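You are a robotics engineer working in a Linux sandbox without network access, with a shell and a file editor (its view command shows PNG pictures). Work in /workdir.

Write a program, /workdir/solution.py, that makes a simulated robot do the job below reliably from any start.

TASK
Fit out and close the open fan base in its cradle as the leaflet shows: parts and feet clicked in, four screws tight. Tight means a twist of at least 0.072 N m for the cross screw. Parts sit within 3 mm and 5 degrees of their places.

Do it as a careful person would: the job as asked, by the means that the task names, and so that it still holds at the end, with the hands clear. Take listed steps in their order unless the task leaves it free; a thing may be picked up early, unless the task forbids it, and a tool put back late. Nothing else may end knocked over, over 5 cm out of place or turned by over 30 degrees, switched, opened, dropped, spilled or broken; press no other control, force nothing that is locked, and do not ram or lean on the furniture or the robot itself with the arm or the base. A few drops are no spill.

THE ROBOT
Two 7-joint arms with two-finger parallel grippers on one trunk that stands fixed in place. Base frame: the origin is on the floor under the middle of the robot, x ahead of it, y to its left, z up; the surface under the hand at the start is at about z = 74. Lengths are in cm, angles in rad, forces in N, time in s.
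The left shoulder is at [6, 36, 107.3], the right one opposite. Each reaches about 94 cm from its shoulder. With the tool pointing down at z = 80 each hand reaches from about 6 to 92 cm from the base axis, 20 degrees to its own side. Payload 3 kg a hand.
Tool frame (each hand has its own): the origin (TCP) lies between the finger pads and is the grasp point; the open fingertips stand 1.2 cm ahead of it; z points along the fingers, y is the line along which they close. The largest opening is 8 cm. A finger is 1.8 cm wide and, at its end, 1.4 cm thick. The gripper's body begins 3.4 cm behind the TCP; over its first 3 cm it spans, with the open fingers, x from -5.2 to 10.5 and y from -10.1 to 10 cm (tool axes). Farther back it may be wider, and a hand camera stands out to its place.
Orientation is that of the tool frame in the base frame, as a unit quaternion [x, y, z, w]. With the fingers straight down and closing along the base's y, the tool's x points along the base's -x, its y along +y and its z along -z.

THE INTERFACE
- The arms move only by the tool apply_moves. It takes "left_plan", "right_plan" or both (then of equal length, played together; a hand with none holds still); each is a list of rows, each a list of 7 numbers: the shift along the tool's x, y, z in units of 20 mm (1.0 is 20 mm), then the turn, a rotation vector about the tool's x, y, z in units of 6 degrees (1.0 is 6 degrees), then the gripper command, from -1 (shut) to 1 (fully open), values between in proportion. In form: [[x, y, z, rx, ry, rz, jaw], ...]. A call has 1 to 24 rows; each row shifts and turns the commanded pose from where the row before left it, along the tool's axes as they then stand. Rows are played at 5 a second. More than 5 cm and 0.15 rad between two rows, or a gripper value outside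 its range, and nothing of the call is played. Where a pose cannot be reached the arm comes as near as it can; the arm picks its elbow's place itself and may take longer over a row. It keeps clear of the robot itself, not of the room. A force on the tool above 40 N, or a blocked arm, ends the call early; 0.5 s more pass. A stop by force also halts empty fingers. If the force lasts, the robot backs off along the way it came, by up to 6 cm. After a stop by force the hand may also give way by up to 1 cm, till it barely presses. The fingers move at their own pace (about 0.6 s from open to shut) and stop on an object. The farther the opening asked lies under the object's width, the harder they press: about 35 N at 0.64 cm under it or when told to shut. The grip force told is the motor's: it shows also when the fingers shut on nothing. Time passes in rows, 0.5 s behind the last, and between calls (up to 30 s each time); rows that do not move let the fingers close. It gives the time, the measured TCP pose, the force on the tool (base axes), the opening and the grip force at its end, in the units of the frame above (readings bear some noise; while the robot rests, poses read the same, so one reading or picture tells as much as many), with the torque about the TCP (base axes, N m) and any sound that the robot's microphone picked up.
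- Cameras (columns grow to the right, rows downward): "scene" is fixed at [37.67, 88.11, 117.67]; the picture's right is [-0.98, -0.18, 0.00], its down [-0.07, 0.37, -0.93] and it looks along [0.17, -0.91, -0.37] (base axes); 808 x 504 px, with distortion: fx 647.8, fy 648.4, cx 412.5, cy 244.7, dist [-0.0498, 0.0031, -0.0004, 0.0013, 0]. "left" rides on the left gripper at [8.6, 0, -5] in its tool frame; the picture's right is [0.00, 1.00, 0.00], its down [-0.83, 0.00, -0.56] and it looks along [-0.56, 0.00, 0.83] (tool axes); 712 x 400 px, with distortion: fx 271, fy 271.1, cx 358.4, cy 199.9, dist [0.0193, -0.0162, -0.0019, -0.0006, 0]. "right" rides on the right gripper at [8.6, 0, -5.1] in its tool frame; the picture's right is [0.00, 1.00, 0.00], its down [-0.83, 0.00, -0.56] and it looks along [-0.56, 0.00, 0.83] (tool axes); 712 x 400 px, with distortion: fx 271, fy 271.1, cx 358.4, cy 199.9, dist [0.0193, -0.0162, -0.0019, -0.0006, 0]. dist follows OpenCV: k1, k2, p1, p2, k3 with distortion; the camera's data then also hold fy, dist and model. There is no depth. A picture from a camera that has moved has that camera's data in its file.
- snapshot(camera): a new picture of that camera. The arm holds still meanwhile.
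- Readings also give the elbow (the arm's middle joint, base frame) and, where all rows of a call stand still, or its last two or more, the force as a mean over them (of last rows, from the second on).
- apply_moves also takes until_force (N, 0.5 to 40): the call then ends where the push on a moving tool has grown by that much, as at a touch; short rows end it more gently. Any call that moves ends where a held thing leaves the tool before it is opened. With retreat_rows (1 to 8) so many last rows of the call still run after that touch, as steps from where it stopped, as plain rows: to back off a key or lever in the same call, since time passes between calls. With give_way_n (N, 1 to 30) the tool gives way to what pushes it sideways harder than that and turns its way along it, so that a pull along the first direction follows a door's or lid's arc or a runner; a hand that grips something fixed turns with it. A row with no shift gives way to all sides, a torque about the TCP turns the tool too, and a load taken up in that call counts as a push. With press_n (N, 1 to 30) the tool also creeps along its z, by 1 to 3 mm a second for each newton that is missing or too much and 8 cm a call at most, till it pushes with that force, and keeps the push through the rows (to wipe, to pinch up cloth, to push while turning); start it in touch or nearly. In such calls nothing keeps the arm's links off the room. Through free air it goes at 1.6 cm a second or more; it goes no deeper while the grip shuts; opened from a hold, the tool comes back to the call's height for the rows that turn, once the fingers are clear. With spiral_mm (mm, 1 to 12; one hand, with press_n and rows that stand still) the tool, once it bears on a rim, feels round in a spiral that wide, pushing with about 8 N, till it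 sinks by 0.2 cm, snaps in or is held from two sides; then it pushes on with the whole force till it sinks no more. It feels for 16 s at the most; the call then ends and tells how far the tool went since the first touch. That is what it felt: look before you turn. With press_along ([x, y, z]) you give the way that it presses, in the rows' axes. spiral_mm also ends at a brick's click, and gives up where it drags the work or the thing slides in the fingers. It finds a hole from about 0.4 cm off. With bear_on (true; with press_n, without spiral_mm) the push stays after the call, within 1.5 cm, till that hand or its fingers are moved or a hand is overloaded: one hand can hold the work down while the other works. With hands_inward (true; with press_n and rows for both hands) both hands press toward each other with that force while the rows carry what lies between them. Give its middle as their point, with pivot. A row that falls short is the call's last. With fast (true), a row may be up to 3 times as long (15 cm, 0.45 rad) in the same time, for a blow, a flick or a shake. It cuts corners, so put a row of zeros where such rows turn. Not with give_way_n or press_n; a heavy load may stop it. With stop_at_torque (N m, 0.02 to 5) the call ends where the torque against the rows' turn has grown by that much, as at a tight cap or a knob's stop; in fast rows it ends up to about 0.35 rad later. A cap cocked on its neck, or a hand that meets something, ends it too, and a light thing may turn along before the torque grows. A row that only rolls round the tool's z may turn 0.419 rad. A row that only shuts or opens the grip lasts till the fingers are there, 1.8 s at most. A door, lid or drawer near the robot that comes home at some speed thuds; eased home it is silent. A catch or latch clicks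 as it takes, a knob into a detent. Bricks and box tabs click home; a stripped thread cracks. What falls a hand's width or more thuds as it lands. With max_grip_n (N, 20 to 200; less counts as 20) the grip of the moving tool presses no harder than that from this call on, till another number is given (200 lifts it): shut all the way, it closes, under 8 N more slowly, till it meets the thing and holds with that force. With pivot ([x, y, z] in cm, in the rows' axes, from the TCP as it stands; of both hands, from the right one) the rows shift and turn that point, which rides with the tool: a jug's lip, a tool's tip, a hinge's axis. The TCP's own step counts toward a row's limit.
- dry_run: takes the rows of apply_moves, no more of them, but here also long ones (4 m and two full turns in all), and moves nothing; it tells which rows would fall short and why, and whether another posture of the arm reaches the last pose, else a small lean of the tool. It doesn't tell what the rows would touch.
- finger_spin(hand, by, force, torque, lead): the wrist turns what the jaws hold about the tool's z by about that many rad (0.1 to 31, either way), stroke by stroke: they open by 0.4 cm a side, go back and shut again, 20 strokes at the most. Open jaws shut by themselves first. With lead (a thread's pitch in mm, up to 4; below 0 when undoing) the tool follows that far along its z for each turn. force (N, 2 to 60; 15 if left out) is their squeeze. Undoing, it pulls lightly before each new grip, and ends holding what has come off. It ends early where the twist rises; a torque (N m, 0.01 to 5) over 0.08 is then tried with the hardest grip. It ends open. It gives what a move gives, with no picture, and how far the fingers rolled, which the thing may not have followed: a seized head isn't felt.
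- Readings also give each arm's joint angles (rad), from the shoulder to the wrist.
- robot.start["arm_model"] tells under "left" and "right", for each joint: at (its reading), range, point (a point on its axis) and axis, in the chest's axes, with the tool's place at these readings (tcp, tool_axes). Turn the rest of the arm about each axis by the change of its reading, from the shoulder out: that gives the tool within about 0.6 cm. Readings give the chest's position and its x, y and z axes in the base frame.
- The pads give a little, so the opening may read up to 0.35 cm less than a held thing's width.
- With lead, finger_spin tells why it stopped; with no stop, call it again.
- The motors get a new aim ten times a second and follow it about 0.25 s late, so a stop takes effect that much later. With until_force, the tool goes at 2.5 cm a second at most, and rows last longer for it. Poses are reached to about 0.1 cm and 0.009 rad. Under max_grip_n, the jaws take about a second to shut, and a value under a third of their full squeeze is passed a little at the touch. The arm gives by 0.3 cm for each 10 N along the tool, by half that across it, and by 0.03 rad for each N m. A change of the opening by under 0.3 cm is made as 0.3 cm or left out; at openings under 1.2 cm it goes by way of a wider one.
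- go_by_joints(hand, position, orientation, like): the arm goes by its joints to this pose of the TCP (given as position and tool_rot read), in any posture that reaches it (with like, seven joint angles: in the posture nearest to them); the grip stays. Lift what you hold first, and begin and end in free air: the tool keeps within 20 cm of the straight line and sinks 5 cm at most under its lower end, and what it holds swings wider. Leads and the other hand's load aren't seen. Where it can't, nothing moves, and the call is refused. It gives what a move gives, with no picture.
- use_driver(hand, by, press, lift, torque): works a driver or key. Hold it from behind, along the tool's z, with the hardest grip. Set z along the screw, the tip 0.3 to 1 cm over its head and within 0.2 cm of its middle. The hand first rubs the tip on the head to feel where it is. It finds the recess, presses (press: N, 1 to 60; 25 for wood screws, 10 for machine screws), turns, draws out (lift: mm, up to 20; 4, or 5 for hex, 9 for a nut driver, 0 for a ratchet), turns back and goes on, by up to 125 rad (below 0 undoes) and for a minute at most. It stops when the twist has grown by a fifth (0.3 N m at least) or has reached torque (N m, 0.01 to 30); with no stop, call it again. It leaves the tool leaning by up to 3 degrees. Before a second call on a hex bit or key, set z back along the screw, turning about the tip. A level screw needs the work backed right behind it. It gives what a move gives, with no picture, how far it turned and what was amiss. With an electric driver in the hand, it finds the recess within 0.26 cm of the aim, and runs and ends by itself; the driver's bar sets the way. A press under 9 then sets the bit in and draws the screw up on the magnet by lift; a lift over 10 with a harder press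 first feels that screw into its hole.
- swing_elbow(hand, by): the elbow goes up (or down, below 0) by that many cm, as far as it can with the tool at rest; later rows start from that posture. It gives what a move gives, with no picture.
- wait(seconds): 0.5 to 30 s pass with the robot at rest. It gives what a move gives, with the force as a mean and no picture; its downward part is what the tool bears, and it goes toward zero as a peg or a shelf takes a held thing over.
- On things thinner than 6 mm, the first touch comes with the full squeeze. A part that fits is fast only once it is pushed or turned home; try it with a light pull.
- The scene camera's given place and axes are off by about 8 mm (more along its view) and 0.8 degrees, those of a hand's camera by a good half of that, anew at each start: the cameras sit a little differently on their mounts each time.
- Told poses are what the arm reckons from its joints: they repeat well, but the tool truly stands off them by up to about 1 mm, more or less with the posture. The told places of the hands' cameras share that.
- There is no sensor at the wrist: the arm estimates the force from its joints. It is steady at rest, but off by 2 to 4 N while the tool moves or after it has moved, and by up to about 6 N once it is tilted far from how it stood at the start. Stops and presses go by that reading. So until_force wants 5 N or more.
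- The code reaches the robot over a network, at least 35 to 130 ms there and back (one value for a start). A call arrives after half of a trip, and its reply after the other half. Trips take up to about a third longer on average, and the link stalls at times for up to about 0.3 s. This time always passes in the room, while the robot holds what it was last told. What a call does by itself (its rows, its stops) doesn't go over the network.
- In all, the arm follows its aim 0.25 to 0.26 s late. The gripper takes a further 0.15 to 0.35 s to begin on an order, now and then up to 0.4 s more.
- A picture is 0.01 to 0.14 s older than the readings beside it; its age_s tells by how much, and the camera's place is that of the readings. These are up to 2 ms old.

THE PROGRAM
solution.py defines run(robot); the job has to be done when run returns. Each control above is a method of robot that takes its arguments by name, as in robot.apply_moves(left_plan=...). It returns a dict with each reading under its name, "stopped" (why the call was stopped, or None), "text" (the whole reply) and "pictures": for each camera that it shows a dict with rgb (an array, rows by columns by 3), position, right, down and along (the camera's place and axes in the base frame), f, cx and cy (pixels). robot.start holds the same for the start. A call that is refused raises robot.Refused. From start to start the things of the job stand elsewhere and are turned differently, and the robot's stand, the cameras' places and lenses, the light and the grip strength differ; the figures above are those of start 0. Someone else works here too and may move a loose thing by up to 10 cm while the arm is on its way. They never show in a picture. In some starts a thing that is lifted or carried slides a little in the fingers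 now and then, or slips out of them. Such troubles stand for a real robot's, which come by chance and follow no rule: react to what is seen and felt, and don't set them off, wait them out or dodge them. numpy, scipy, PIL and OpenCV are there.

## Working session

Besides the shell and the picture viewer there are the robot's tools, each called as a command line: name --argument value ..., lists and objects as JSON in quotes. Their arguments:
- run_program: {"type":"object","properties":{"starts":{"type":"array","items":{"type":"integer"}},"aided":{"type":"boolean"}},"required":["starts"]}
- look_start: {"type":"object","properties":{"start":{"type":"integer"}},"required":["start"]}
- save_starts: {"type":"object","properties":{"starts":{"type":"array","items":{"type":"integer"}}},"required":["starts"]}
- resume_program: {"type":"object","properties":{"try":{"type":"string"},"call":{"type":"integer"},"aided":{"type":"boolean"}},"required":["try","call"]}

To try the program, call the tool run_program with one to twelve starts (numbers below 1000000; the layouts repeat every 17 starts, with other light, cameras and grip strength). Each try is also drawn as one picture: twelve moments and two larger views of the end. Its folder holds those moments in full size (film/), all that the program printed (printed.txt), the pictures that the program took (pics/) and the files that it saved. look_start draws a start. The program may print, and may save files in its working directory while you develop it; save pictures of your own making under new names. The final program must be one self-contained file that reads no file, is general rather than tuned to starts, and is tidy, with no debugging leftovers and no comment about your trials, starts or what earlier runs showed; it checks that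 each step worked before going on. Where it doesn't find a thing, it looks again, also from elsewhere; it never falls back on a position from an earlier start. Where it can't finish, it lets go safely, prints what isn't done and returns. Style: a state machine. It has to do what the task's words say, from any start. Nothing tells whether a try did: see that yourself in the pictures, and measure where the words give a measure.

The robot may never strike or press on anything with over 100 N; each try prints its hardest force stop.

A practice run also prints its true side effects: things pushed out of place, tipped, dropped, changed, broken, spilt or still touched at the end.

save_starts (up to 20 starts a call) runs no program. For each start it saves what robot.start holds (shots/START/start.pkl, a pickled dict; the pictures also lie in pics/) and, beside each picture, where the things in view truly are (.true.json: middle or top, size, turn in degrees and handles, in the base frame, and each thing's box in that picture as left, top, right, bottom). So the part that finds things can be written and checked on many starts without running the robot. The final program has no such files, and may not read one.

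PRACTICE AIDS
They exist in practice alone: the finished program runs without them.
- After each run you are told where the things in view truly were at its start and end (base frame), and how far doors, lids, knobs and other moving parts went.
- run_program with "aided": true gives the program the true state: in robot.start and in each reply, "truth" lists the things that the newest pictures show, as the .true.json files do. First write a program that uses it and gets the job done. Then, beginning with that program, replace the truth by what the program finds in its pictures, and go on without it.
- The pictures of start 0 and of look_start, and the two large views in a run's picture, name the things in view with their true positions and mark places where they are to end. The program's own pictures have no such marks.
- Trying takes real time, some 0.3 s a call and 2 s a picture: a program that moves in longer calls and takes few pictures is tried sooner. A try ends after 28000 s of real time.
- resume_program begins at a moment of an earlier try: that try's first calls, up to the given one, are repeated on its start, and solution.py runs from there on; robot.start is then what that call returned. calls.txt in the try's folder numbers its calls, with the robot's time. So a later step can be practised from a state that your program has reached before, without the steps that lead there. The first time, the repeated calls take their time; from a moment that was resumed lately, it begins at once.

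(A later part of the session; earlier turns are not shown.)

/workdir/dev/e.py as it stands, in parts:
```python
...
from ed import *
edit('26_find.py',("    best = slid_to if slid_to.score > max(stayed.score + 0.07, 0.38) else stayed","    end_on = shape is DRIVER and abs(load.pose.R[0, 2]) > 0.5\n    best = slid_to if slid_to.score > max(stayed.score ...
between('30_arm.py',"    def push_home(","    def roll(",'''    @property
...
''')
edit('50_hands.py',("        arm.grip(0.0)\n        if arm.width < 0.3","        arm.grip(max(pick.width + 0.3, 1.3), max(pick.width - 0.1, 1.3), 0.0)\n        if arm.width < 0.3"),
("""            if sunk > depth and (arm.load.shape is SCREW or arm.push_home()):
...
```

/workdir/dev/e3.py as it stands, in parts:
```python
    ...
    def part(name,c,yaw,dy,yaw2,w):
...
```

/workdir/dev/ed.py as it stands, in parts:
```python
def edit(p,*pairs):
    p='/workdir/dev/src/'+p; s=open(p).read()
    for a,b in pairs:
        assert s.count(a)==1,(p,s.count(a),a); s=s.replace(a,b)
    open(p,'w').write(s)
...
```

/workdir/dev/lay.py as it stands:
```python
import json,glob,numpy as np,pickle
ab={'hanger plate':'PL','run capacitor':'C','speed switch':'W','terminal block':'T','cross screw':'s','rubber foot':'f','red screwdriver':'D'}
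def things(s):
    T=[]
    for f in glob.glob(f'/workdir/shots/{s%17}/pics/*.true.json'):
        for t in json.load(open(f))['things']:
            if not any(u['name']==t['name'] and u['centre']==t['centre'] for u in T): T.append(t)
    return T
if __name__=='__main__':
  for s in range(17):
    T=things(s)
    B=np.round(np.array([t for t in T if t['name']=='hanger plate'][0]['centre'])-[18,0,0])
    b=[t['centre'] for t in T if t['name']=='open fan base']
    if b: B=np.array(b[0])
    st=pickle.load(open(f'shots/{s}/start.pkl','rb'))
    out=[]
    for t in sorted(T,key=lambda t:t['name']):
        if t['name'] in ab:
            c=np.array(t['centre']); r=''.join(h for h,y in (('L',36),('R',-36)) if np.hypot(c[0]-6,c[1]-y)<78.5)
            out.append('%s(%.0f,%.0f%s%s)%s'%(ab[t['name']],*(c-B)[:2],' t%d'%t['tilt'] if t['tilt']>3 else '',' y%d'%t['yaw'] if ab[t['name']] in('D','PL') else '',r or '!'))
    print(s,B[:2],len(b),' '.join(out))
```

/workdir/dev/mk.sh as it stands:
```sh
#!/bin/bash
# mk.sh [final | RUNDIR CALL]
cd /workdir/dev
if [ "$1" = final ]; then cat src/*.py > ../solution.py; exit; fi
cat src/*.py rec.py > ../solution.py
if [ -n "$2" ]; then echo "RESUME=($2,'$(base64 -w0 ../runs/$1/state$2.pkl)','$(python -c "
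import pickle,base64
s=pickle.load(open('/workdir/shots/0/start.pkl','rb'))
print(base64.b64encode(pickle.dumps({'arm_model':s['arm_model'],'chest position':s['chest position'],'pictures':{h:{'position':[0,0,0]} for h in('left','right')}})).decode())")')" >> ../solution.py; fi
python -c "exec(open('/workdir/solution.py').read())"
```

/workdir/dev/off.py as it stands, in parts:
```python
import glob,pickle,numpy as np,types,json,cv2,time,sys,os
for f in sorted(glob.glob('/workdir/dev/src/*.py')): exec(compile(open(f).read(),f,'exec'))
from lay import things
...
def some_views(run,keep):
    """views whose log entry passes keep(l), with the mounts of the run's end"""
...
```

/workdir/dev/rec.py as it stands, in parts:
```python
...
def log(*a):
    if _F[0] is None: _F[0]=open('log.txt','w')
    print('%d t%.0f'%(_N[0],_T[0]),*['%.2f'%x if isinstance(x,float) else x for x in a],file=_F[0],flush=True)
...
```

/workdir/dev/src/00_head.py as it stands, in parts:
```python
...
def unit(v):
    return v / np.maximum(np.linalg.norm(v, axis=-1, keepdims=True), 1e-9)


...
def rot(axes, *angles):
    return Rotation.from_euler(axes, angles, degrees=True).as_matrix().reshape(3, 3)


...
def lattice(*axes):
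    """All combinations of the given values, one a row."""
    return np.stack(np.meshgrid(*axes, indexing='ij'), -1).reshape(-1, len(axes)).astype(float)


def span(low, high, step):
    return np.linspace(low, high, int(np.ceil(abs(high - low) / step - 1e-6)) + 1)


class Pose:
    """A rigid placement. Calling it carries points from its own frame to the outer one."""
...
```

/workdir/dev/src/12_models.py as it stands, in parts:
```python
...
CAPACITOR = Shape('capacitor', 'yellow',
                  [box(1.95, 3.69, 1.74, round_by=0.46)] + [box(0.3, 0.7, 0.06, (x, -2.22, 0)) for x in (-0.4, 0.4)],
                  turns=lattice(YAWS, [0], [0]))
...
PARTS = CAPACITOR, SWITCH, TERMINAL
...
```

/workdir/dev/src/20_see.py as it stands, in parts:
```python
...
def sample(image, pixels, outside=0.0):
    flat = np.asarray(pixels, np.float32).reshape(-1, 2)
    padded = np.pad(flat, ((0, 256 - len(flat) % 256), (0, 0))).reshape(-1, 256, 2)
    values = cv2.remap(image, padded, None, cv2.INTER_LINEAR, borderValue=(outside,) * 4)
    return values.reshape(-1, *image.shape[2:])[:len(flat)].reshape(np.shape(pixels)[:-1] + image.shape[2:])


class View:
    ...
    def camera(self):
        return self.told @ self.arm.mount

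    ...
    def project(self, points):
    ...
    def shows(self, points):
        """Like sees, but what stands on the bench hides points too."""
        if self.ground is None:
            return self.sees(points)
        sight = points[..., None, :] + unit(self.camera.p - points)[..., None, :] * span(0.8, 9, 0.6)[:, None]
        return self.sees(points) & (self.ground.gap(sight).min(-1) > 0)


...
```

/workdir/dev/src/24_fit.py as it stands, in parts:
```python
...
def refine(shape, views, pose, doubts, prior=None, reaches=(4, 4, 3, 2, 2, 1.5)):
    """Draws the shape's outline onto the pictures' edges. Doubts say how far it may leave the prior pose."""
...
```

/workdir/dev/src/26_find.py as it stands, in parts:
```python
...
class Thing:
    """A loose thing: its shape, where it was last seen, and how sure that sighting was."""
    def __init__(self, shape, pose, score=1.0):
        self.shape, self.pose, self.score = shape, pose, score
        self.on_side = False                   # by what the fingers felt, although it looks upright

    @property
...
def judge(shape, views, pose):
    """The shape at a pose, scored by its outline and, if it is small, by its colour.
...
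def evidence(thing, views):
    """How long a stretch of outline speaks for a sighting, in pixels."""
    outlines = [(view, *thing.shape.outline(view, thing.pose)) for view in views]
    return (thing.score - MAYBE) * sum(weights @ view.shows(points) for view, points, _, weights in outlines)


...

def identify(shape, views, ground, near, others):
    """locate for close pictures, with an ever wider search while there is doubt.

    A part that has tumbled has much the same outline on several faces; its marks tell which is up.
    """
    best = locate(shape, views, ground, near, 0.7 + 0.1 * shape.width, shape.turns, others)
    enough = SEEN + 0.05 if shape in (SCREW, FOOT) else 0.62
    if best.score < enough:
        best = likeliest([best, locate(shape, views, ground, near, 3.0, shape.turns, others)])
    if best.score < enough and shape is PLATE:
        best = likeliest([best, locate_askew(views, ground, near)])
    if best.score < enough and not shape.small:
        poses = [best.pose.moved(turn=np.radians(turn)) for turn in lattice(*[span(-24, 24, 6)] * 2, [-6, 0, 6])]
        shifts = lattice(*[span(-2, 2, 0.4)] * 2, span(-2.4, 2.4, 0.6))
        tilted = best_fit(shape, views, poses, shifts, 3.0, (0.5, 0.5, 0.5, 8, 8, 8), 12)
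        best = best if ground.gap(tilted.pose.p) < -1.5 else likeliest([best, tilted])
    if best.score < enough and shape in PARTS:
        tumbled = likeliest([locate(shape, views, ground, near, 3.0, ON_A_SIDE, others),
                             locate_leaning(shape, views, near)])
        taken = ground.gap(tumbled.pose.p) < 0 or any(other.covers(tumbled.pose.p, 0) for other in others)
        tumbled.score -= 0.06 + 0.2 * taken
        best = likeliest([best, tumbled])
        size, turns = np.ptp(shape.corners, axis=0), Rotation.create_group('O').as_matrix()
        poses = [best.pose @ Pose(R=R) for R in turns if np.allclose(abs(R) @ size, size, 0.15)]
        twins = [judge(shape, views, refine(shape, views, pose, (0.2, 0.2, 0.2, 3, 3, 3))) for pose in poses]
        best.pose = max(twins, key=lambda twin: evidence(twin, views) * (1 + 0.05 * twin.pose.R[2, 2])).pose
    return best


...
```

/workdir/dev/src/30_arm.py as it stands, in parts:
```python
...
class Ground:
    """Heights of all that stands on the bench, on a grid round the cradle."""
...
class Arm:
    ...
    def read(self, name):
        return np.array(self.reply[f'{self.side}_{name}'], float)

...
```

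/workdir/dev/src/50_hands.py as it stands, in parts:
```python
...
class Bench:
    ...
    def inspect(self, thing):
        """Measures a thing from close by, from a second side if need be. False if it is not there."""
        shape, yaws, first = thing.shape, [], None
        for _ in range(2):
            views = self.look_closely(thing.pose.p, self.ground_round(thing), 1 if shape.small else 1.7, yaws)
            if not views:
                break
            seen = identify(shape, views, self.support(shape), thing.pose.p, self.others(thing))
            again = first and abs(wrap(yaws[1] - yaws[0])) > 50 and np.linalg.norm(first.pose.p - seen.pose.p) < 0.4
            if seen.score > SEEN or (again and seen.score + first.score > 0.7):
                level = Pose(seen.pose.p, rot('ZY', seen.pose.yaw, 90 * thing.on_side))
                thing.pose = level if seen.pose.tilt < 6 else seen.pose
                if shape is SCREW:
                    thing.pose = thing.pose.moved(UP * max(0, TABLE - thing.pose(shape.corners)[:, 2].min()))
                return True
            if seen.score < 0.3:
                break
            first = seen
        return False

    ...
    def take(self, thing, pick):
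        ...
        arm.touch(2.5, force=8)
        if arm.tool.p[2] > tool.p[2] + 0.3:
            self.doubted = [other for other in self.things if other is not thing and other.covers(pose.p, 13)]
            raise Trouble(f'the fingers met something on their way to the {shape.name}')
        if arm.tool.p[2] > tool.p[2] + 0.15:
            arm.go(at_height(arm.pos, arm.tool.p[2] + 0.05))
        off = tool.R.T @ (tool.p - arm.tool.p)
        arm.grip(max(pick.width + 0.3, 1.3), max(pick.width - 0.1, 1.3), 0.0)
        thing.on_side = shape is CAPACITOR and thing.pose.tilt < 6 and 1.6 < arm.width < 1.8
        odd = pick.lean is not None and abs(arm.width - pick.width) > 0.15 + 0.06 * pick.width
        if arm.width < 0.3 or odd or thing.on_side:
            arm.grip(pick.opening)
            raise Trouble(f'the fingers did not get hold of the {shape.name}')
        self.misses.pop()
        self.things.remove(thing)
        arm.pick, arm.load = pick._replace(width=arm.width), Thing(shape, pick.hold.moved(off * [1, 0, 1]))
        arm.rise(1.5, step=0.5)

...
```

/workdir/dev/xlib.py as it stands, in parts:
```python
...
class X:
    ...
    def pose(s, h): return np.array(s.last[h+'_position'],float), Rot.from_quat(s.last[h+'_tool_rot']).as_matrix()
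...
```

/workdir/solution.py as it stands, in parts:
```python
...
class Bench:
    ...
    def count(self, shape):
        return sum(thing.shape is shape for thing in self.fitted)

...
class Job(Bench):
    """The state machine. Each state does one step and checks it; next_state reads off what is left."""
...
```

```bash
cd /workdir && cp -r dev/src /tmp/src_before_letter && python - <<'E'
import sys
sys.path.insert(0,'/workdir/dev')
from ed import *
edit('26_find.py',
("""        self.on_side = False                   # by what the fingers felt, although it looks upright
""",""),
('''def identify(shape, views, ground, near, others):
    """locate for close pictures, with an ever wider search while there is doubt.

    A part that has tumbled has much the same outline on several faces; its marks tell which is up.
    """
''','''def lettering(part, views):
    """1 where a capacitor's top shows its print, -1 where that face is blank, else 0."""
    patch, inks = part.pose(lattice(span(-0.5, 0.5, 0.05), span(-1.2, 1.2, 0.05), [0.87])), []
    for view in views if part.shape is CAPACITOR else ():
        if unit(view.camera.p - patch.mean(0)) @ part.pose.R[:, 2] > 0.3 and view.shows(patch).mean() > 0.9:
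            red = np.float32(sample(view.image[..., 0], view.project(patch)).reshape(21, -1))
            blank = cv2.morphologyEx(red, cv2.MORPH_CLOSE, np.ones((1, 11)))
            inks.append(np.percentile(1 - red / (blank + 1e-3), 85))
    return int(max(inks) > 0.09) - int(max(inks) < 0.05) if inks else 0


def true_face(part, views):
    """A part that has tumbled has much the same outline on several faces; its marks tell its pose."""
    size, turns = np.ptp(part.shape.corners, axis=0), Rotation.create_group('O').as_matrix()
    poses = [part.pose @ Pose(R=R) for R in turns if np.allclose(abs(R) @ size, size, 0.15)]
    twins = [judge(part.shape, views, refine(part.shape, views, pose, (0.2, 0.2, 0.2, 3, 3, 3))) for pose in poses]

    def merit(twin):
        return evidence(twin, views) * (1 + 0.05 * twin.pose.R[2, 2] + 0.4 * lettering(twin, views))
    return max(twins, key=merit).pose


def identify(shape, views, ground, near, others):
    """locate for close pictures, with an ever wider search while there is doubt."""
'''),
("""        size, turns = np.ptp(shape.corners, axis=0), Rotation.create_group('O').as_matrix()
        poses = [best.pose @ Pose(R=R) for R in turns if np.allclose(abs(R) @ size, size, 0.15)]
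        twins = [judge(shape, views, refine(shape, views, pose, (0.2, 0.2, 0.2, 3, 3, 3))) for pose in poses]
        best.pose = max(twins, key=lambda twin: evidence(twin, views) * (1 + 0.05 * twin.pose.R[2, 2])).pose
    return best
""","""        best.pose = true_face(best, views)
    elif lettering(best, views) < 0:
        best.pose = true_face(best, views)
    return best
"""))
edit('50_hands.py',
("""                level = Pose(seen.pose.p, rot('ZY', seen.pose.yaw, 90 * thing.on_side))
                thing.pose = level if seen.pose.tilt < 6 else seen.pose
""","""                thing.pose = Pose(seen.pose.p, rot('Z', seen.pose.yaw)) if seen.pose.tilt < 6 else seen.pose
"""),
("""        thing.on_side = shape is CAPACITOR and thing.pose.tilt < 6 and 1.6 < arm.width < 1.8
        odd = pick.lean is not None and abs(arm.width - pick.width) > 0.15 + 0.06 * pick.width
        if arm.width < 0.3 or odd or thing.on_side:
""","""        widest = max(pick.width, np.ptp(pick.hold(shape.corners)[:, 1]) * (shape in PARTS))
        odd = pick.lean is not None and not 0.94 * pick.width - 0.15 < arm.width < 1.06 * widest + 0.15
        if arm.width < 0.3 or odd:
"""))
E
dev/mk.sh final && python dev/lint.py; cat dev/off.py | head -60; cat dev/rec.py
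```

```text
2098 lines; long: []
import glob,pickle,numpy as np,types,json,cv2,time,sys,os
for f in sorted(glob.glob('/workdir/dev/src/*.py')): exec(compile(open(f).read(),f,'exec'))
from lay import things
np.set_printoptions(precision=2,suppress=True,linewidth=200)
def save(f,img): cv2.imwrite(f,np.ascontiguousarray(np.clip(img,0,255).astype(np.uint8)[...,::-1]))
def tile(ims,cols,f='/tmp/a.png'):
    h=max(i.shape[0] for i in ims); w=max(i.shape[1] for i in ims)
    out=np.zeros((h*-(-len(ims)//cols),w*cols,3),np.uint8)
    for k,i in enumerate(ims): out[k//cols*h:k//cols*h+i.shape[0],k%cols*w:k%cols*w+i.shape[1]]=np.clip(i,0,255)
    save(f,out)
def start_views(s):
    rb=types.SimpleNamespace(start=pickle.load(open(f'/workdir/shots/{s}/start.pkl','rb')))
    A={h:Arm(rb,h) for h in('left','right')}
    return A,[View(rb.start['pictures'][h],A[h]) for h in A]
def load_pic(f):
    d=json.load(open(f[:-4]+'.json')); d['rgb']=cv2.imread(f)[...,::-1]; return d
def load_run(d):
    """-> arms, views (each with .tag, .file)"""
    d=d if d.startswith('/') else glob.glob(f'/workdir/runs/{d}')[0]
    s=int(d.split('start')[-1])
    A,_=start_views(s%17)
    L=pickle.load(open(d+'/views.pkl','rb'))
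    fs=[f for f in sorted(glob.glob(d+'/pics/*.png'),key=lambda f:int(os.path.basename(f).split('_')[0])) if not os.path.basename(f).startswith('000') and 'scene' not in f]
    V=[]
    for l,f in zip(L,fs):
        a=A[l['side']]; a.reply=l['reply']; a.skew=l.get('skew',a.skew); v=View(load_pic(f),a); v.tag=l['tag']; v.file=f; v.log=l
        assert np.linalg.norm(v.told.p-l['told'])<.2,(f,v.told.p,l['told'])
        a.mount=Pose().moved(l['mount'][:3],l['mount'][3:]); V.append(v)
    return A,V
DATA={int(d.split('start')[-1]):d for d in glob.glob('/workdir/runs/02[01]_start*')}
def load_cal(s):
    A,V=load_run(DATA[s]); cal=pickle.load(open('/workdir/dev/cal.pkl','rb'))
    for h,a in A.items(): a.mount=Pose().moved(cal[s,h][0][:3],cal[s,h][0][3:]); a.cradle=Pose(*cal[s,h][1:3]); a.base=Pose(*cal[s,h][3:5])
    return A,V
def crop(v,c,r=2.0,n=200,draw=(),col=((255,0,0),(0,255,255),(255,255,0),(255,0,255))):
    p=v.project(np.array(c,float)); R=r*v.scale(np.array(c,float)); k=n/(2*R)
    M=np.array([[k,0,n/2-k*p[0]],[0,k,n/2-k*p[1]]])
    im=np.clip(cv2.warpAffine(v.image,M,(n,n),flags=cv2.INTER_CUBIC),0,255).astype(np.uint8).copy()
    for P,cc in zip(draw,col*9):
        for q in (np.asarray(P).reshape(-1,2)-p)*k+n/2: cv2.circle(im,tuple(np.round(q*8).astype(int).tolist()),5,cc,-1,cv2.LINE_AA,3)
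    return im
def label(im,t): cv2.putText(im,str(t),(2,12),0,.42,(255,255,255),1,cv2.LINE_AA); return im
def views_of(d):
    A,V=load_run(d); return A,{v.log['n']:v for v in V}
SH={s.name:s for s in STOCK}
def load_state(run,n):
    s=int(run.split('start')[-1]); rb=types.SimpleNamespace(start=pickle.load(open(f'/workdir/shots/{s%17}/start.pkl','rb')))
    rb.Refused=KeyError; J=Job(rb); memo={}
    class U(pickle.Unpickler):
        def persistent_load(s,i):
            if i[0]=='t':
                t=memo.setdefault(i[1],Thing.__new__(Thing)); t.__dict__.update(i[2]); return t
            return SH[i[1]] if i[0]=='s' else J.arms[i[1]=='right'] if i[0]=='a' else Pose(i[1],np.array(i[2])) if i[0]=='p' else (Pick if i[0]=='k' else Move)(*i[1])
    d,A=U(open(f'/workdir/runs/{run}/state{n}.pkl','rb')).load(); J.__dict__.update(d)
    for a,x in zip(J.arms,A): a.__dict__.update(x)
    return J
def some_views(run,keep):
    """views whose log entry passes keep(l), with the mounts of the run's end"""
    d=f'/workdir/runs/{run}'; A,_=start_views(int(run.split('start')[-1])%17); L=pickle.load(open(d+'/views.pkl','rb'))
    fs=[f for f in sorted(glob.glob(d+'/pics/*.png'),key=lambda f:int(os.path.basename(f).split('_')[0])) if not os.path.basename(f).startswith('000') and 'scene' not in f]


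# ---- dev recorder
import pickle as _pk, sys as _sys, time as _time, traceback as _tb
np.set_printoptions(precision=2,suppress=True,linewidth=200)
_LOG=[]; _F=[None]; _J=[None]; _N=[0]; _T=[0.]
def log(*a):
    if _F[0] is None: _F[0]=open('log.txt','w')
    print('%d t%.0f'%(_N[0],_T[0]),*['%.2f'%x if isinstance(x,float) else x for x in a],file=_F[0],flush=True)
def ps(p): return '%s r%s'%(p.p,Rotation.from_matrix(p.R).as_euler('ZYX',degrees=True).round(1))
def hs(p): return '%s z%s'%(p.p,np.degrees([np.arctan2(p.R[0,2],-p.R[2,2]),p.R[1,2]]).round(1))
def wrapm(cls,name,after,before=None):
    f=cls[name] if isinstance(cls,dict) else getattr(cls,name)
    def g(*a,**k):
        if before: before(*a,**k)
        r=f(*a,**k)
        if after: after(r,*a,**k)
        return r
    g.__name__=name
    if isinstance(cls,dict): cls[name]=g
    else: setattr(cls,name,g)
def _shot(v,self):
    _N[0]+=1; v.n=_N[0]
    fr=_sys._getframe(2); names=[]
    while fr: names.append(fr.f_code.co_name); fr=fr.f_back
    J=_J[0]
    _LOG.append(dict(n=_N[0],side=self.side,tag=[n for n in names if n not in('g','<listcomp>','look')][:3],reply={k:x for k,x in self.reply.items() if k not in('pictures','text','arm_model','truth')},mount=np.r_[self.mount.p,Rotation.from_matrix(self.mount.R).as_rotvec()],skew=self.skew,told=v.told.p,jaw=self.jaw,
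        load=self.load and (self.load.shape.name,self.load.pose.p,self.load.pose.R),base=J and J.base and (J.base.p,J.base.R),cradle=J and J.cradle and (J.cradle.p,J.cradle.R)))
    _pk.dump(_LOG,open('views.pkl','wb'))
wrapm(Arm,'shoot',_shot)
class _Robot:
    def __init__(s,r): s.r=r; s.start=dict(r.start); s.Refused=r.Refused; s.snapshot=r.snapshot
    def swing_elbow(s,**o):
        try: r=s.r.swing_elbow(**o)
        except Exception as e: log('  elbow refused',e); raise
        _N[0]+=1; log('  elbow',r[o['hand']+'_elbow']); return r
    def go_by_joints(s,**o):
        try: r=s.r.go_by_joints(**o)
        except Exception as e: log("  joints refused",e); raise
        _N[0]+=1; log("  UNTWIST",r[o["hand"]+"_joint angles"]); return r
    def apply_moves(s,**o):
        r=s.r.apply_moves(**o); _N[0]+=1; _T[0]=r['t']
        h=[l for l in r['text'].splitlines() if 'heard' in l or 'since the first' in l or 'out of reach' in l]
        if h or (r['stopped'] and ('until_force' not in o or 'left the' in r['stopped'])): log('  !',h,r['stopped'])
        return r
st=lambda a:'%s tcp %s tip %s F%s M%s w%.2f'%(a.side[0],a.tool.p,a.load and a.tip,a.read('force').round(1),a.read('moment'),a.width)
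wrapm(Arm,'touch',lambda r,a,*x,**k:log('  touch',r,st(a)))
wrapm(Arm,'press',lambda r,a,*x,**k:log('  press',r,st(a)))
wrapm(Arm,'settle',lambda r,a,p,an:log('  settle',a.tool.p,'err',a.tool.p-p,np.round(an,1)))
wrapm(Arm,'roll',lambda r,a,t:t>0 and log('  roll',st(a)))
wrapm(Bench,'inspect',lambda r,b,t:log(' inspect',t.shape.name,r,ps(t.pose),'tilt %.0f'%t.pose.tilt))
wrapm(Bench,'track_base',lambda r,b,v:log(' base',[x.n for x in v],r,b.base.p[:2],'%.1f'%b.base.yaw))
wrapm(globals(),'plan_move',lambda m,*a,**k:log(' plan',_who(),m and '%s cost %.1f lean %s spin %d pick %s %s open %.1f hold %s -> %s %s tilt %.0f'%(m.pick.arm.side[0],m.cost,m.pick.lean,m.pick.spin,m.pick.pos,m.pick.angles.round(),m.pick.opening,m.pick.hold.p,m.spot.round(1),m.angles.round(),Pose(R=m.turn).tilt)))
wrapm(Bench,'take',lambda r,b,t,p:log(' took',t.shape.name,p.arm.width,hs(p.arm.load.pose)))
wrapm(Bench,'offer',lambda r,b,a,m,*x,**k:log(' offer',m.p,'sunk',float(r)))
G_=globals()
wrapm(G_,'plan_swivel',lambda r,*a:log(' swivel',r,'to',a[-1]))
def _who(): return _sys._getframe(3).f_code.co_name
wrapm(G_,'identify',lambda r,s,v,*a,**k:log('  locate',[x.n for x in v],float(r.score)))
wrapm(G_,'follow_driver',lambda r,l,v:log('  driver',v.n,float(r.score),'lean %.1f -> %.1f'%(lean_of(l.pose),lean_of(r.pose)),'pads',r.pose.inv()(PADS),'roll %.1f'%np.degrees(r.pose.R[1,2])))
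wrapm(G_,'recheck',lambda r,s,v,p,*a,**k:log('  recheck',_who(),[x.n for x in v],s.name,float(r.score),'d',r.pose.p-p.p,ps(r.pose)))
wrapm(G_,'follow_load',lambda r,l,v,*a,**k:log('  load',float(r.score),hs(l.pose),'->',hs(r.pose),'SLID' if np.linalg.norm(r.pose.p-l.pose.p)>.2 else ''))
wrapm(G_,'find_spot',lambda r,v,k,f,p,rad:_who() in('stick_in',) and log('  spot',v.n,k,None if r is None else r-f(p)))
wrapm(Survey,'find',lambda r,s,sh,n,*k:n and log(' found',sh.name,n,[(round(float(t.score),2),t.pose.p.round(1).tolist()) for t in r[:n+3]]))
_SH={s.name:s for s in STOCK}
class _P(_pk.Pickler):
    def persistent_id(s,o):
        if isinstance(o,Shape): return ('s',o.name)
        if isinstance(o,Arm): return ('a',o.side)
        if isinstance(o,Pose): return ('p',o.p.tolist(),o.R.tolist())
        if isinstance(o,Thing): return ('t',id(o),dict(o.__dict__))
        if isinstance(o,Pick): return ('k',tuple(o))
        if isinstance(o,Move): return ('m',tuple(o))
def _state(J,state,*a):
    if a: return
    _J[0]=J; log('STATE',state.__name__,'cpu %.0f'%_time.process_time())
    d={k:v for k,v in J.__dict__.items() if k not in('arms','maps','failures','robot')}
    _P(open('state%d.pkl'%_N[0],'wb')).dump((d,[{k:v for k,v in a.__dict__.items() if k not in('robot','reply')} for a in J.arms]))
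wrapm(Job,'attempt',None,_state)
wrapm(Job,'recover',None,lambda J,t:log('TROUBLE',t,[st(a) for a in J.arms if not a.parked]))
RESUME=MODE=LATE=None; SEED=0; CHANCE={'capacitor':.7,'switch':.7,'terminal block':.7,'plate':.7,'screw':.6,'screwdriver':1}
def run(robot):
    robot=_Robot(robot)
    try:
        if RESUME:
            s0=_pk.loads(__import__('base64').b64decode(RESUME[2])); robot.start={**s0,**{k:v for k,v in robot.start.items() if k!='pictures'}}
            import base64,io
            J=Job.__new__(Job); Bench.__init__(J,robot); J.failures=collections.Counter(); memo={}
            class U(_pk.Unpickler):
                def persistent_load(s,i):
                    if i[0]=='t':
                        t=memo.setdefault(i[1],Thing.__new__(Thing)); t.__dict__.update(i[2]); return t
                    return _SH[i[1]] if i[0]=='s' else J.arms[i[1]=='right'] if i[0]=='a' else Pose(i[1],np.array(i[2])) if i[0]=='p' else (Pick if i[0]=='k' else Move)(*i[1])
            d,A=U(io.BytesIO(base64.b64decode(RESUME[1]))).load(); J.__dict__.update(d); _N[0]=RESUME[0]
            for a,x in zip(J.arms,A): a.__dict__.update(x)
        else: J=Job(robot)
        if MODE=='drop':
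            rng=np.random.default_rng(int(1e4*robot.start['left_position'][0])+SEED); done=set()
            def doom(r,b,t,p):
                if t.shape is not FOOT and rng.random()<CHANCE[t.shape.name] and not(b.dropped and b.dropped[-1]==t.shape): p.arm.doomed=True; b.dropped.append(t.shape)
            wrapm(Bench,'take',doom); J.dropped=[]; play=Arm.play
            def dplay(a,rows,**o):
                if getattr(a,'doomed',0) and a.load and len(rows)>6:
                    a.doomed=False; k=int(rng.integers(max(1,len(rows)-8) if LATE else 1,len(rows)-3)); log(' DROP at row',k,'of',len(rows)); L=a.load; a.load=None
                    play(a,rows[:k]+[r[:6]+[min(a.width+2,8)] for r in rows[k:k+3]]+[[0]*6+[min(a.width+2,8)]]); a.sync(); a.rise(2); a.grip(0.0); a.load=L
                    raise Slip('dropped '+L.shape.name)
                return play(a,rows,**o)
            Arm.play=dplay
            def run_down(s):
                s.screws[s.screws.index('loose')]='down'; s.dropped.append(None)
            def tighten(s):
                if abs(s.carrier.lean)>8: return s.swivel(s.carrier,0)
                s.screws=['tight']*4
            def fit_foot(s): s.fitted.append(Thing(FOOT,Pose()))
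            Job.tighten=tighten; Job.run_down=run_down; Job.fit_foot=fit_foot; Job.lacking=lambda s,sh:max(0,STOCK[sh]-s.count(sh)-len(s.loose(sh)))
            if LATE: J.screws=['tight']*4
        if MODE in('feet','onlyfeet'):
            for sh in list(POCKETS): del POCKETS[sh]
            J.screws=['down' if MODE=='feet' else 'tight']+['tight']*3
            def tighten(s):
                if abs(s.carrier.lean)>8: return s.swivel(s.carrier,0)
                s.screws=['tight']*4
            Job.tighten=tighten
        J.run(); log('END',[t.shape.name for t in J.fitted],J.screws); print('END',len(J.fitted),J.screws,'t %.0f'%_T[0])
    except Exception: log(_tb.format_exc()); print(_tb.format_exc()[-600:])
```

```bash
cd /workdir/dev && cat > t72.py <<'E'
from off import *
import re
fs=sorted(glob.glob('/workdir/runs/03[2-9]_start*/log.txt'))[int(sys.argv[1])::2]
for f in fs:
    run=f.split('/')[-2]; L=open(f).read().splitlines(); k=0
    if run.startswith('037'): continue
    for a,l in zip(L,L[1:]):
        if 'inspect capacitor True' in l:
            ns=eval(re.findall(r'locate (\[.*?\])',a)[0]); p,r=[np.array(x.split(),float) for x in re.findall(r'\[(.*?)\]',l)]
            V=list(some_views(run,lambda l:l['n'] in ns).values()); pose=Pose(p,rot('ZYX',*r))
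            g=Ground(Pose(*V[0].log['cradle']))
            for v in V: v.ground=g
            t=Thing(CAPACITOR,pose); le=lettering(t,V); 
            if k or le<1:
                b=identify(CAPACITOR,V,g,p,[])
                print(run,ns,k,'z%.1f tilt %d'%(p[2],pose.tilt),'letter',le,'-> tilt %d score %.2f'%(b.pose.tilt,b.score),'top',b.pose.R[:,2].round(1),'pins same',round(float(b.pose.R[:,1]@pose.R[:,1]),1),'d %.2f'%np.linalg.norm(b.pose.p-p),lettering(b,V),flush=True)
            k+=1
E
(ulimit -v 3000000; timeout 550 python t72.py 0 > /tmp/o0.txt 2>&1 &  timeout 550 python t72.py 1 > /tmp/o1.txt 2>&1; wait); cat /tmp/o0.txt /tmp/o1.txt | sort
```

```text
032_start62 [67, 69, 71] 1 z74.8 tilt 0 letter 1 -> tilt 2 score 0.90 top [0. 0. 1.] pins same 1.0 d 0.05 1
033_start53 [79, 81, 83] 1 z74.8 tilt 0 letter 1 -> tilt 0 score 0.87 top [-0.  0.  1.] pins same 1.0 d 0.04 1
034_start57 [71, 73, 75] 1 z74.8 tilt 0 letter 1 -> tilt 1 score 0.86 top [-0. -0.  1.] pins same 1.0 d 0.05 1
034_start57 [77, 79, 81] 2 z74.8 tilt 0 letter 1 -> tilt 0 score 0.86 top [0. 0. 1.] pins same 1.0 d 0.05 1
034_start63 [68, 70, 72] 1 z74.8 tilt 0 letter 1 -> tilt 0 score 0.85 top [0. 0. 1.] pins same 1.0 d 0.05 1
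035_start10 [71, 73, 75] 1 z74.9 tilt 0 letter 1 -> tilt 0 score 0.85 top [-0. -0.  1.] pins same 1.0 d 0.04 1
035_start10 [77, 79, 81] 2 z74.8 tilt 0 letter 1 -> tilt 0 score 0.84 top [-0. -0.  1.] pins same 1.0 d 0.03 1
035_start13 [117, 119, 121] 3 z76.6 tilt 85 letter 0 -> tilt 87 score 0.72 top [1.  0.  0.1] pins same 1.0 d 0.10 0
035_start13 [91, 93, 95] 1 z76.5 tilt 79 letter -1 -> tilt 87 score 0.76 top [1.  0.  0.1] pins same 1.0 d 0.06 0
035_start13 [97, 99, 101] 2 z76.5 tilt 88 letter 0 -> tilt 87 score 0.75 top [1. 0. 0.] pins same 1.0 d 0.06 0
035_start5 [131, 133, 135] 3 z74.8 tilt 0 letter 1 -> tilt 1 score 0.87 top [0. 0. 1.] pins same 1.0 d 0.03 1
035_start5 [91, 93, 95] 1 z74.8 tilt 0 letter 1 -> tilt 0 score 0.89 top [ 0. -0.  1.] pins same 1.0 d 0.04 1
035_start5 [97, 99, 101] 2 z74.8 tilt 0 letter 1 -> tilt 0 score 0.89 top [ 0. -0.  1.] pins same 1.0 d 0.08 1
035_start6 [125, 127, 129] 1 z74.9 tilt 0 letter 1 -> tilt 0 score 0.89 top [-0.  0.  1.] pins same 1.0 d 0.04 1
035_start6 [161, 163, 165] 2 z74.9 tilt 0 letter 1 -> tilt 0 score 0.90 top [-0.  0.  1.] pins same 1.0 d 0.04 1
035_start6 [167, 169, 171] 3 z74.9 tilt 0 letter 1 -> tilt 0 score 0.89 top [-0.  0.  1.] pins same 1.0 d 0.04 1
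035_start8 [57, 59, 61] 1 z74.8 tilt 0 letter 1 -> tilt 0 score 0.88 top [0. 0. 1.] pins same 1.0 d 0.04 1
036_start13 [154, 156, 158] 3 z74.9 tilt 0 letter 1 -> tilt 0 score 0.86 top [0. 0. 1.] pins same 1.0 d 0.03 1
036_start13 [79, 81, 83] 1 z74.9 tilt 0 letter 1 -> tilt 1 score 0.90 top [ 0. -0.  1.] pins same 1.0 d 0.05 1
036_start13 [85, 87, 89] 2 z74.9 tilt 0 letter 1 -> tilt 3 score 0.90 top [ 0. -0.  1.] pins same 1.0 d 0.04 1
036_start2 [87, 89, 91] 1 z74.8 tilt 0 letter 1 -> tilt 1 score 0.88 top [-0. -0.  1.] pins same 1.0 d 0.05 1
036_start2 [93, 95, 97] 2 z74.9 tilt 0 letter 1 -> tilt 0 score 0.87 top [ 0. -0.  1.] pins same 1.0 d 0.04 1
036_start7 [113, 115, 117] 3 z75.0 tilt 0 letter -1 -> tilt 88 score 0.74 top [-1.   0.2  0. ] pins same 1.0 d 0.03 0
036_start7 [184, 186, 188] 4 z75.0 tilt 0 letter -1 -> tilt 92 score 0.75 top [ 1.  -0.1 -0. ] pins same 1.0 d 0.04 0
036_start7 [253, 255, 257] 5 z75.0 tilt 6 letter -1 -> tilt 92 score 0.76 top [ 1.  -0.1 -0. ] pins same 1.0 d 0.03 0
036_start7 [320, 322, 324] 6 z74.9 tilt 0 letter -1 -> tilt 93 score 0.71 top [ 1.  -0.1 -0.1] pins same 1.0 d 0.04 0
036_start7 [389, 391, 393] 7 z75.0 tilt 5 letter -1 -> tilt 92 score 0.78 top [ 1.  -0.1 -0.1] pins same 1.0 d 0.02 0
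036_start7 [455, 457, 459] 8 z75.0 tilt 7 letter -1 -> tilt 92 score 0.76 top [ 1.  -0.1 -0. ] pins same 1.0 d 0.03 0
036_start7 [88, 90, 92] 1 z76.5 tilt 89 letter 0 -> tilt 88 score 0.73 top [-1.   0.2  0. ] pins same 1.0 d 0.05 0
036_start7 [94, 96, 98] 2 z76.5 tilt 88 letter -1 -> tilt 92 score 0.78 top [-1.   0.2 -0. ] pins same 1.0 d 0.06 0
038_start68 [102, 104, 106] 1 z78.2 tilt 11 letter 1 -> tilt 9 score 0.63 top [-0.1 -0.2  1. ] pins same -1.0 d 0.05 1
038_start68 [108, 110, 112] 2 z78.3 tilt 0 letter 1 -> tilt 9 score 0.63 top [-0.1 -0.1  1. ] pins same -1.0 d 0.08 1
038_start68 [177, 179, 181] 3 z78.4 tilt 0 letter 1 -> tilt 4 score 0.70 top [ 0.  -0.1  1. ] pins same 1.0 d 0.07 1
038_start68 [246, 248, 250] 4 z78.5 tilt 0 letter 1 -> tilt 4 score 0.68 top [-0.  -0.1  1. ] pins same 1.0 d 0.06 1
038_start68 [283, 285, 287] 5 z78.1 tilt 8 letter 1 -> tilt 2 score 0.68 top [-0. -0.  1.] pins same 1.0 d 0.18 1
038_start68 [289, 291, 293] 6 z78.2 tilt 0 letter 1 -> tilt 3 score 0.69 top [-0.  -0.1  1. ] pins same 1.0 d 0.02 1
038_start70 [84, 86, 88] 1 z74.8 tilt 0 letter 1 -> tilt 0 score 0.89 top [-0. -0.  1.] pins same 1.0 d 0.05 1
039_start11 [85, 87, 89] 1 z74.9 tilt 0 letter 1 -> tilt 0 score 0.90 top [ 0. -0.  1.] pins same 1.0 d 0.00 1
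039_start11 [91, 93, 95] 2 z74.9 tilt 0 letter 1 -> tilt 1 score 0.90 top [ 0. -0.  1.] pins same 1.0 d 0.00 1
039_start13 [101, 103, 105] 2 z74.9 tilt 0 letter 1 -> tilt 2 score 0.87 top [-0.  0.  1.] pins same 1.0 d 0.01 1
039_start13 [95, 97, 99] 1 z75.0 tilt 0 letter 1 -> tilt 1 score 0.88 top [-0.  0.  1.] pins same 1.0 d 0.01 1
039_start15 [101, 103, 105] 1 z76.4 tilt 0 letter -1 -> tilt 178 score 0.81 top [-0. -0. -1.] pins same 1.0 d 0.02 0
039_start15 [107, 109, 111] 2 z76.4 tilt 0 letter -1 -> tilt 179 score 0.82 top [ 0. -0. -1.] pins same 1.0 d 0.02 0
039_start15 [126, 128, 130] 3 z74.9 tilt 0 letter -1 -> tilt 178 score 0.88 top [-0.  0. -1.] pins same 1.0 d 0.00 0
039_start15 [191, 193, 195] 4 z74.9 tilt 0 letter -1 -> tilt 179 score 0.90 top [-0.  0. -1.] pins same 1.0 d 0.00 0
039_start15 [260, 262, 264] 5 z74.9 tilt 0 letter -1 -> tilt 178 score 0.90 top [ 0.  0. -1.] pins same 1.0 d 0.01 0
039_start15 [328, 330, 332] 6 z74.9 tilt 0 letter -1 -> tilt 178 score 0.89 top [ 0.  0. -1.] pins same 1.0 d 0.01 0
039_start15 [397, 399, 401] 7 z74.9 tilt 0 letter -1 -> tilt 178 score 0.87 top [-0.  0. -1.] pins same 1.0 d 0.01 0
039_start15 [463, 465, 467] 8 z74.9 tilt 0 letter -1 -> tilt 179 score 0.89 top [ 0.  0. -1.] pins same 1.0 d 0.00 0
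039_start2 [93, 95, 97] 1 z74.9 tilt 0 letter 1 -> tilt 2 score 0.88 top [ 0. -0.  1.] pins same 1.0 d 0.01 1
039_start2 [99, 101, 103] 2 z74.9 tilt 0 letter 1 -> tilt 1 score 0.87 top [ 0. -0.  1.] pins same 1.0 d 0.00 1
039_start7 [105, 107, 109] 3 z78.0 tilt 42 letter 1 -> tilt 41 score 0.79 top [0.  0.7 0.7] pins same 1.0 d 0.01 1
039_start7 [121, 123, 125] 4 z78.0 tilt 40 letter 1 -> tilt 40 score 0.79 top [-0.   0.6  0.8] pins same 1.0 d 0.00 1
039_start7 [137, 139, 141] 5 z77.9 tilt 40 letter 1 -> tilt 41 score 0.78 top [0.  0.7 0.8] pins same 1.0 d 0.00 1
039_start7 [161, 163, 165] 6 z74.9 tilt 0 letter 1 -> tilt 1 score 0.84 top [0. 0. 1.] pins same 1.0 d 0.01 1
039_start7 [84, 86, 88] 1 z78.0 tilt 40 letter 1 -> tilt 40 score 0.73 top [0.  0.6 0.8] pins same 1.0 d 0.01 1
039_start7 [90, 92, 94] 2 z78.0 tilt 42 letter 1 -> tilt 42 score 0.76 top [0.  0.7 0.7] pins same 1.0 d 0.01 1
```

```bash
cd /workdir && dev/mk.sh && cat >> solution.py <<'E'
MODE='drop'; LATE=True; SEED=1; CHANCE={'capacitor':1,'switch':0,'terminal block':0,'plate':0,'screw':0,'screwdriver':0}
_ns=Job.next_step
Job.next_step=lambda s:(None,None) if s.count(CAPACITOR) else _ns(s)
E
```

```text
(no output)
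```

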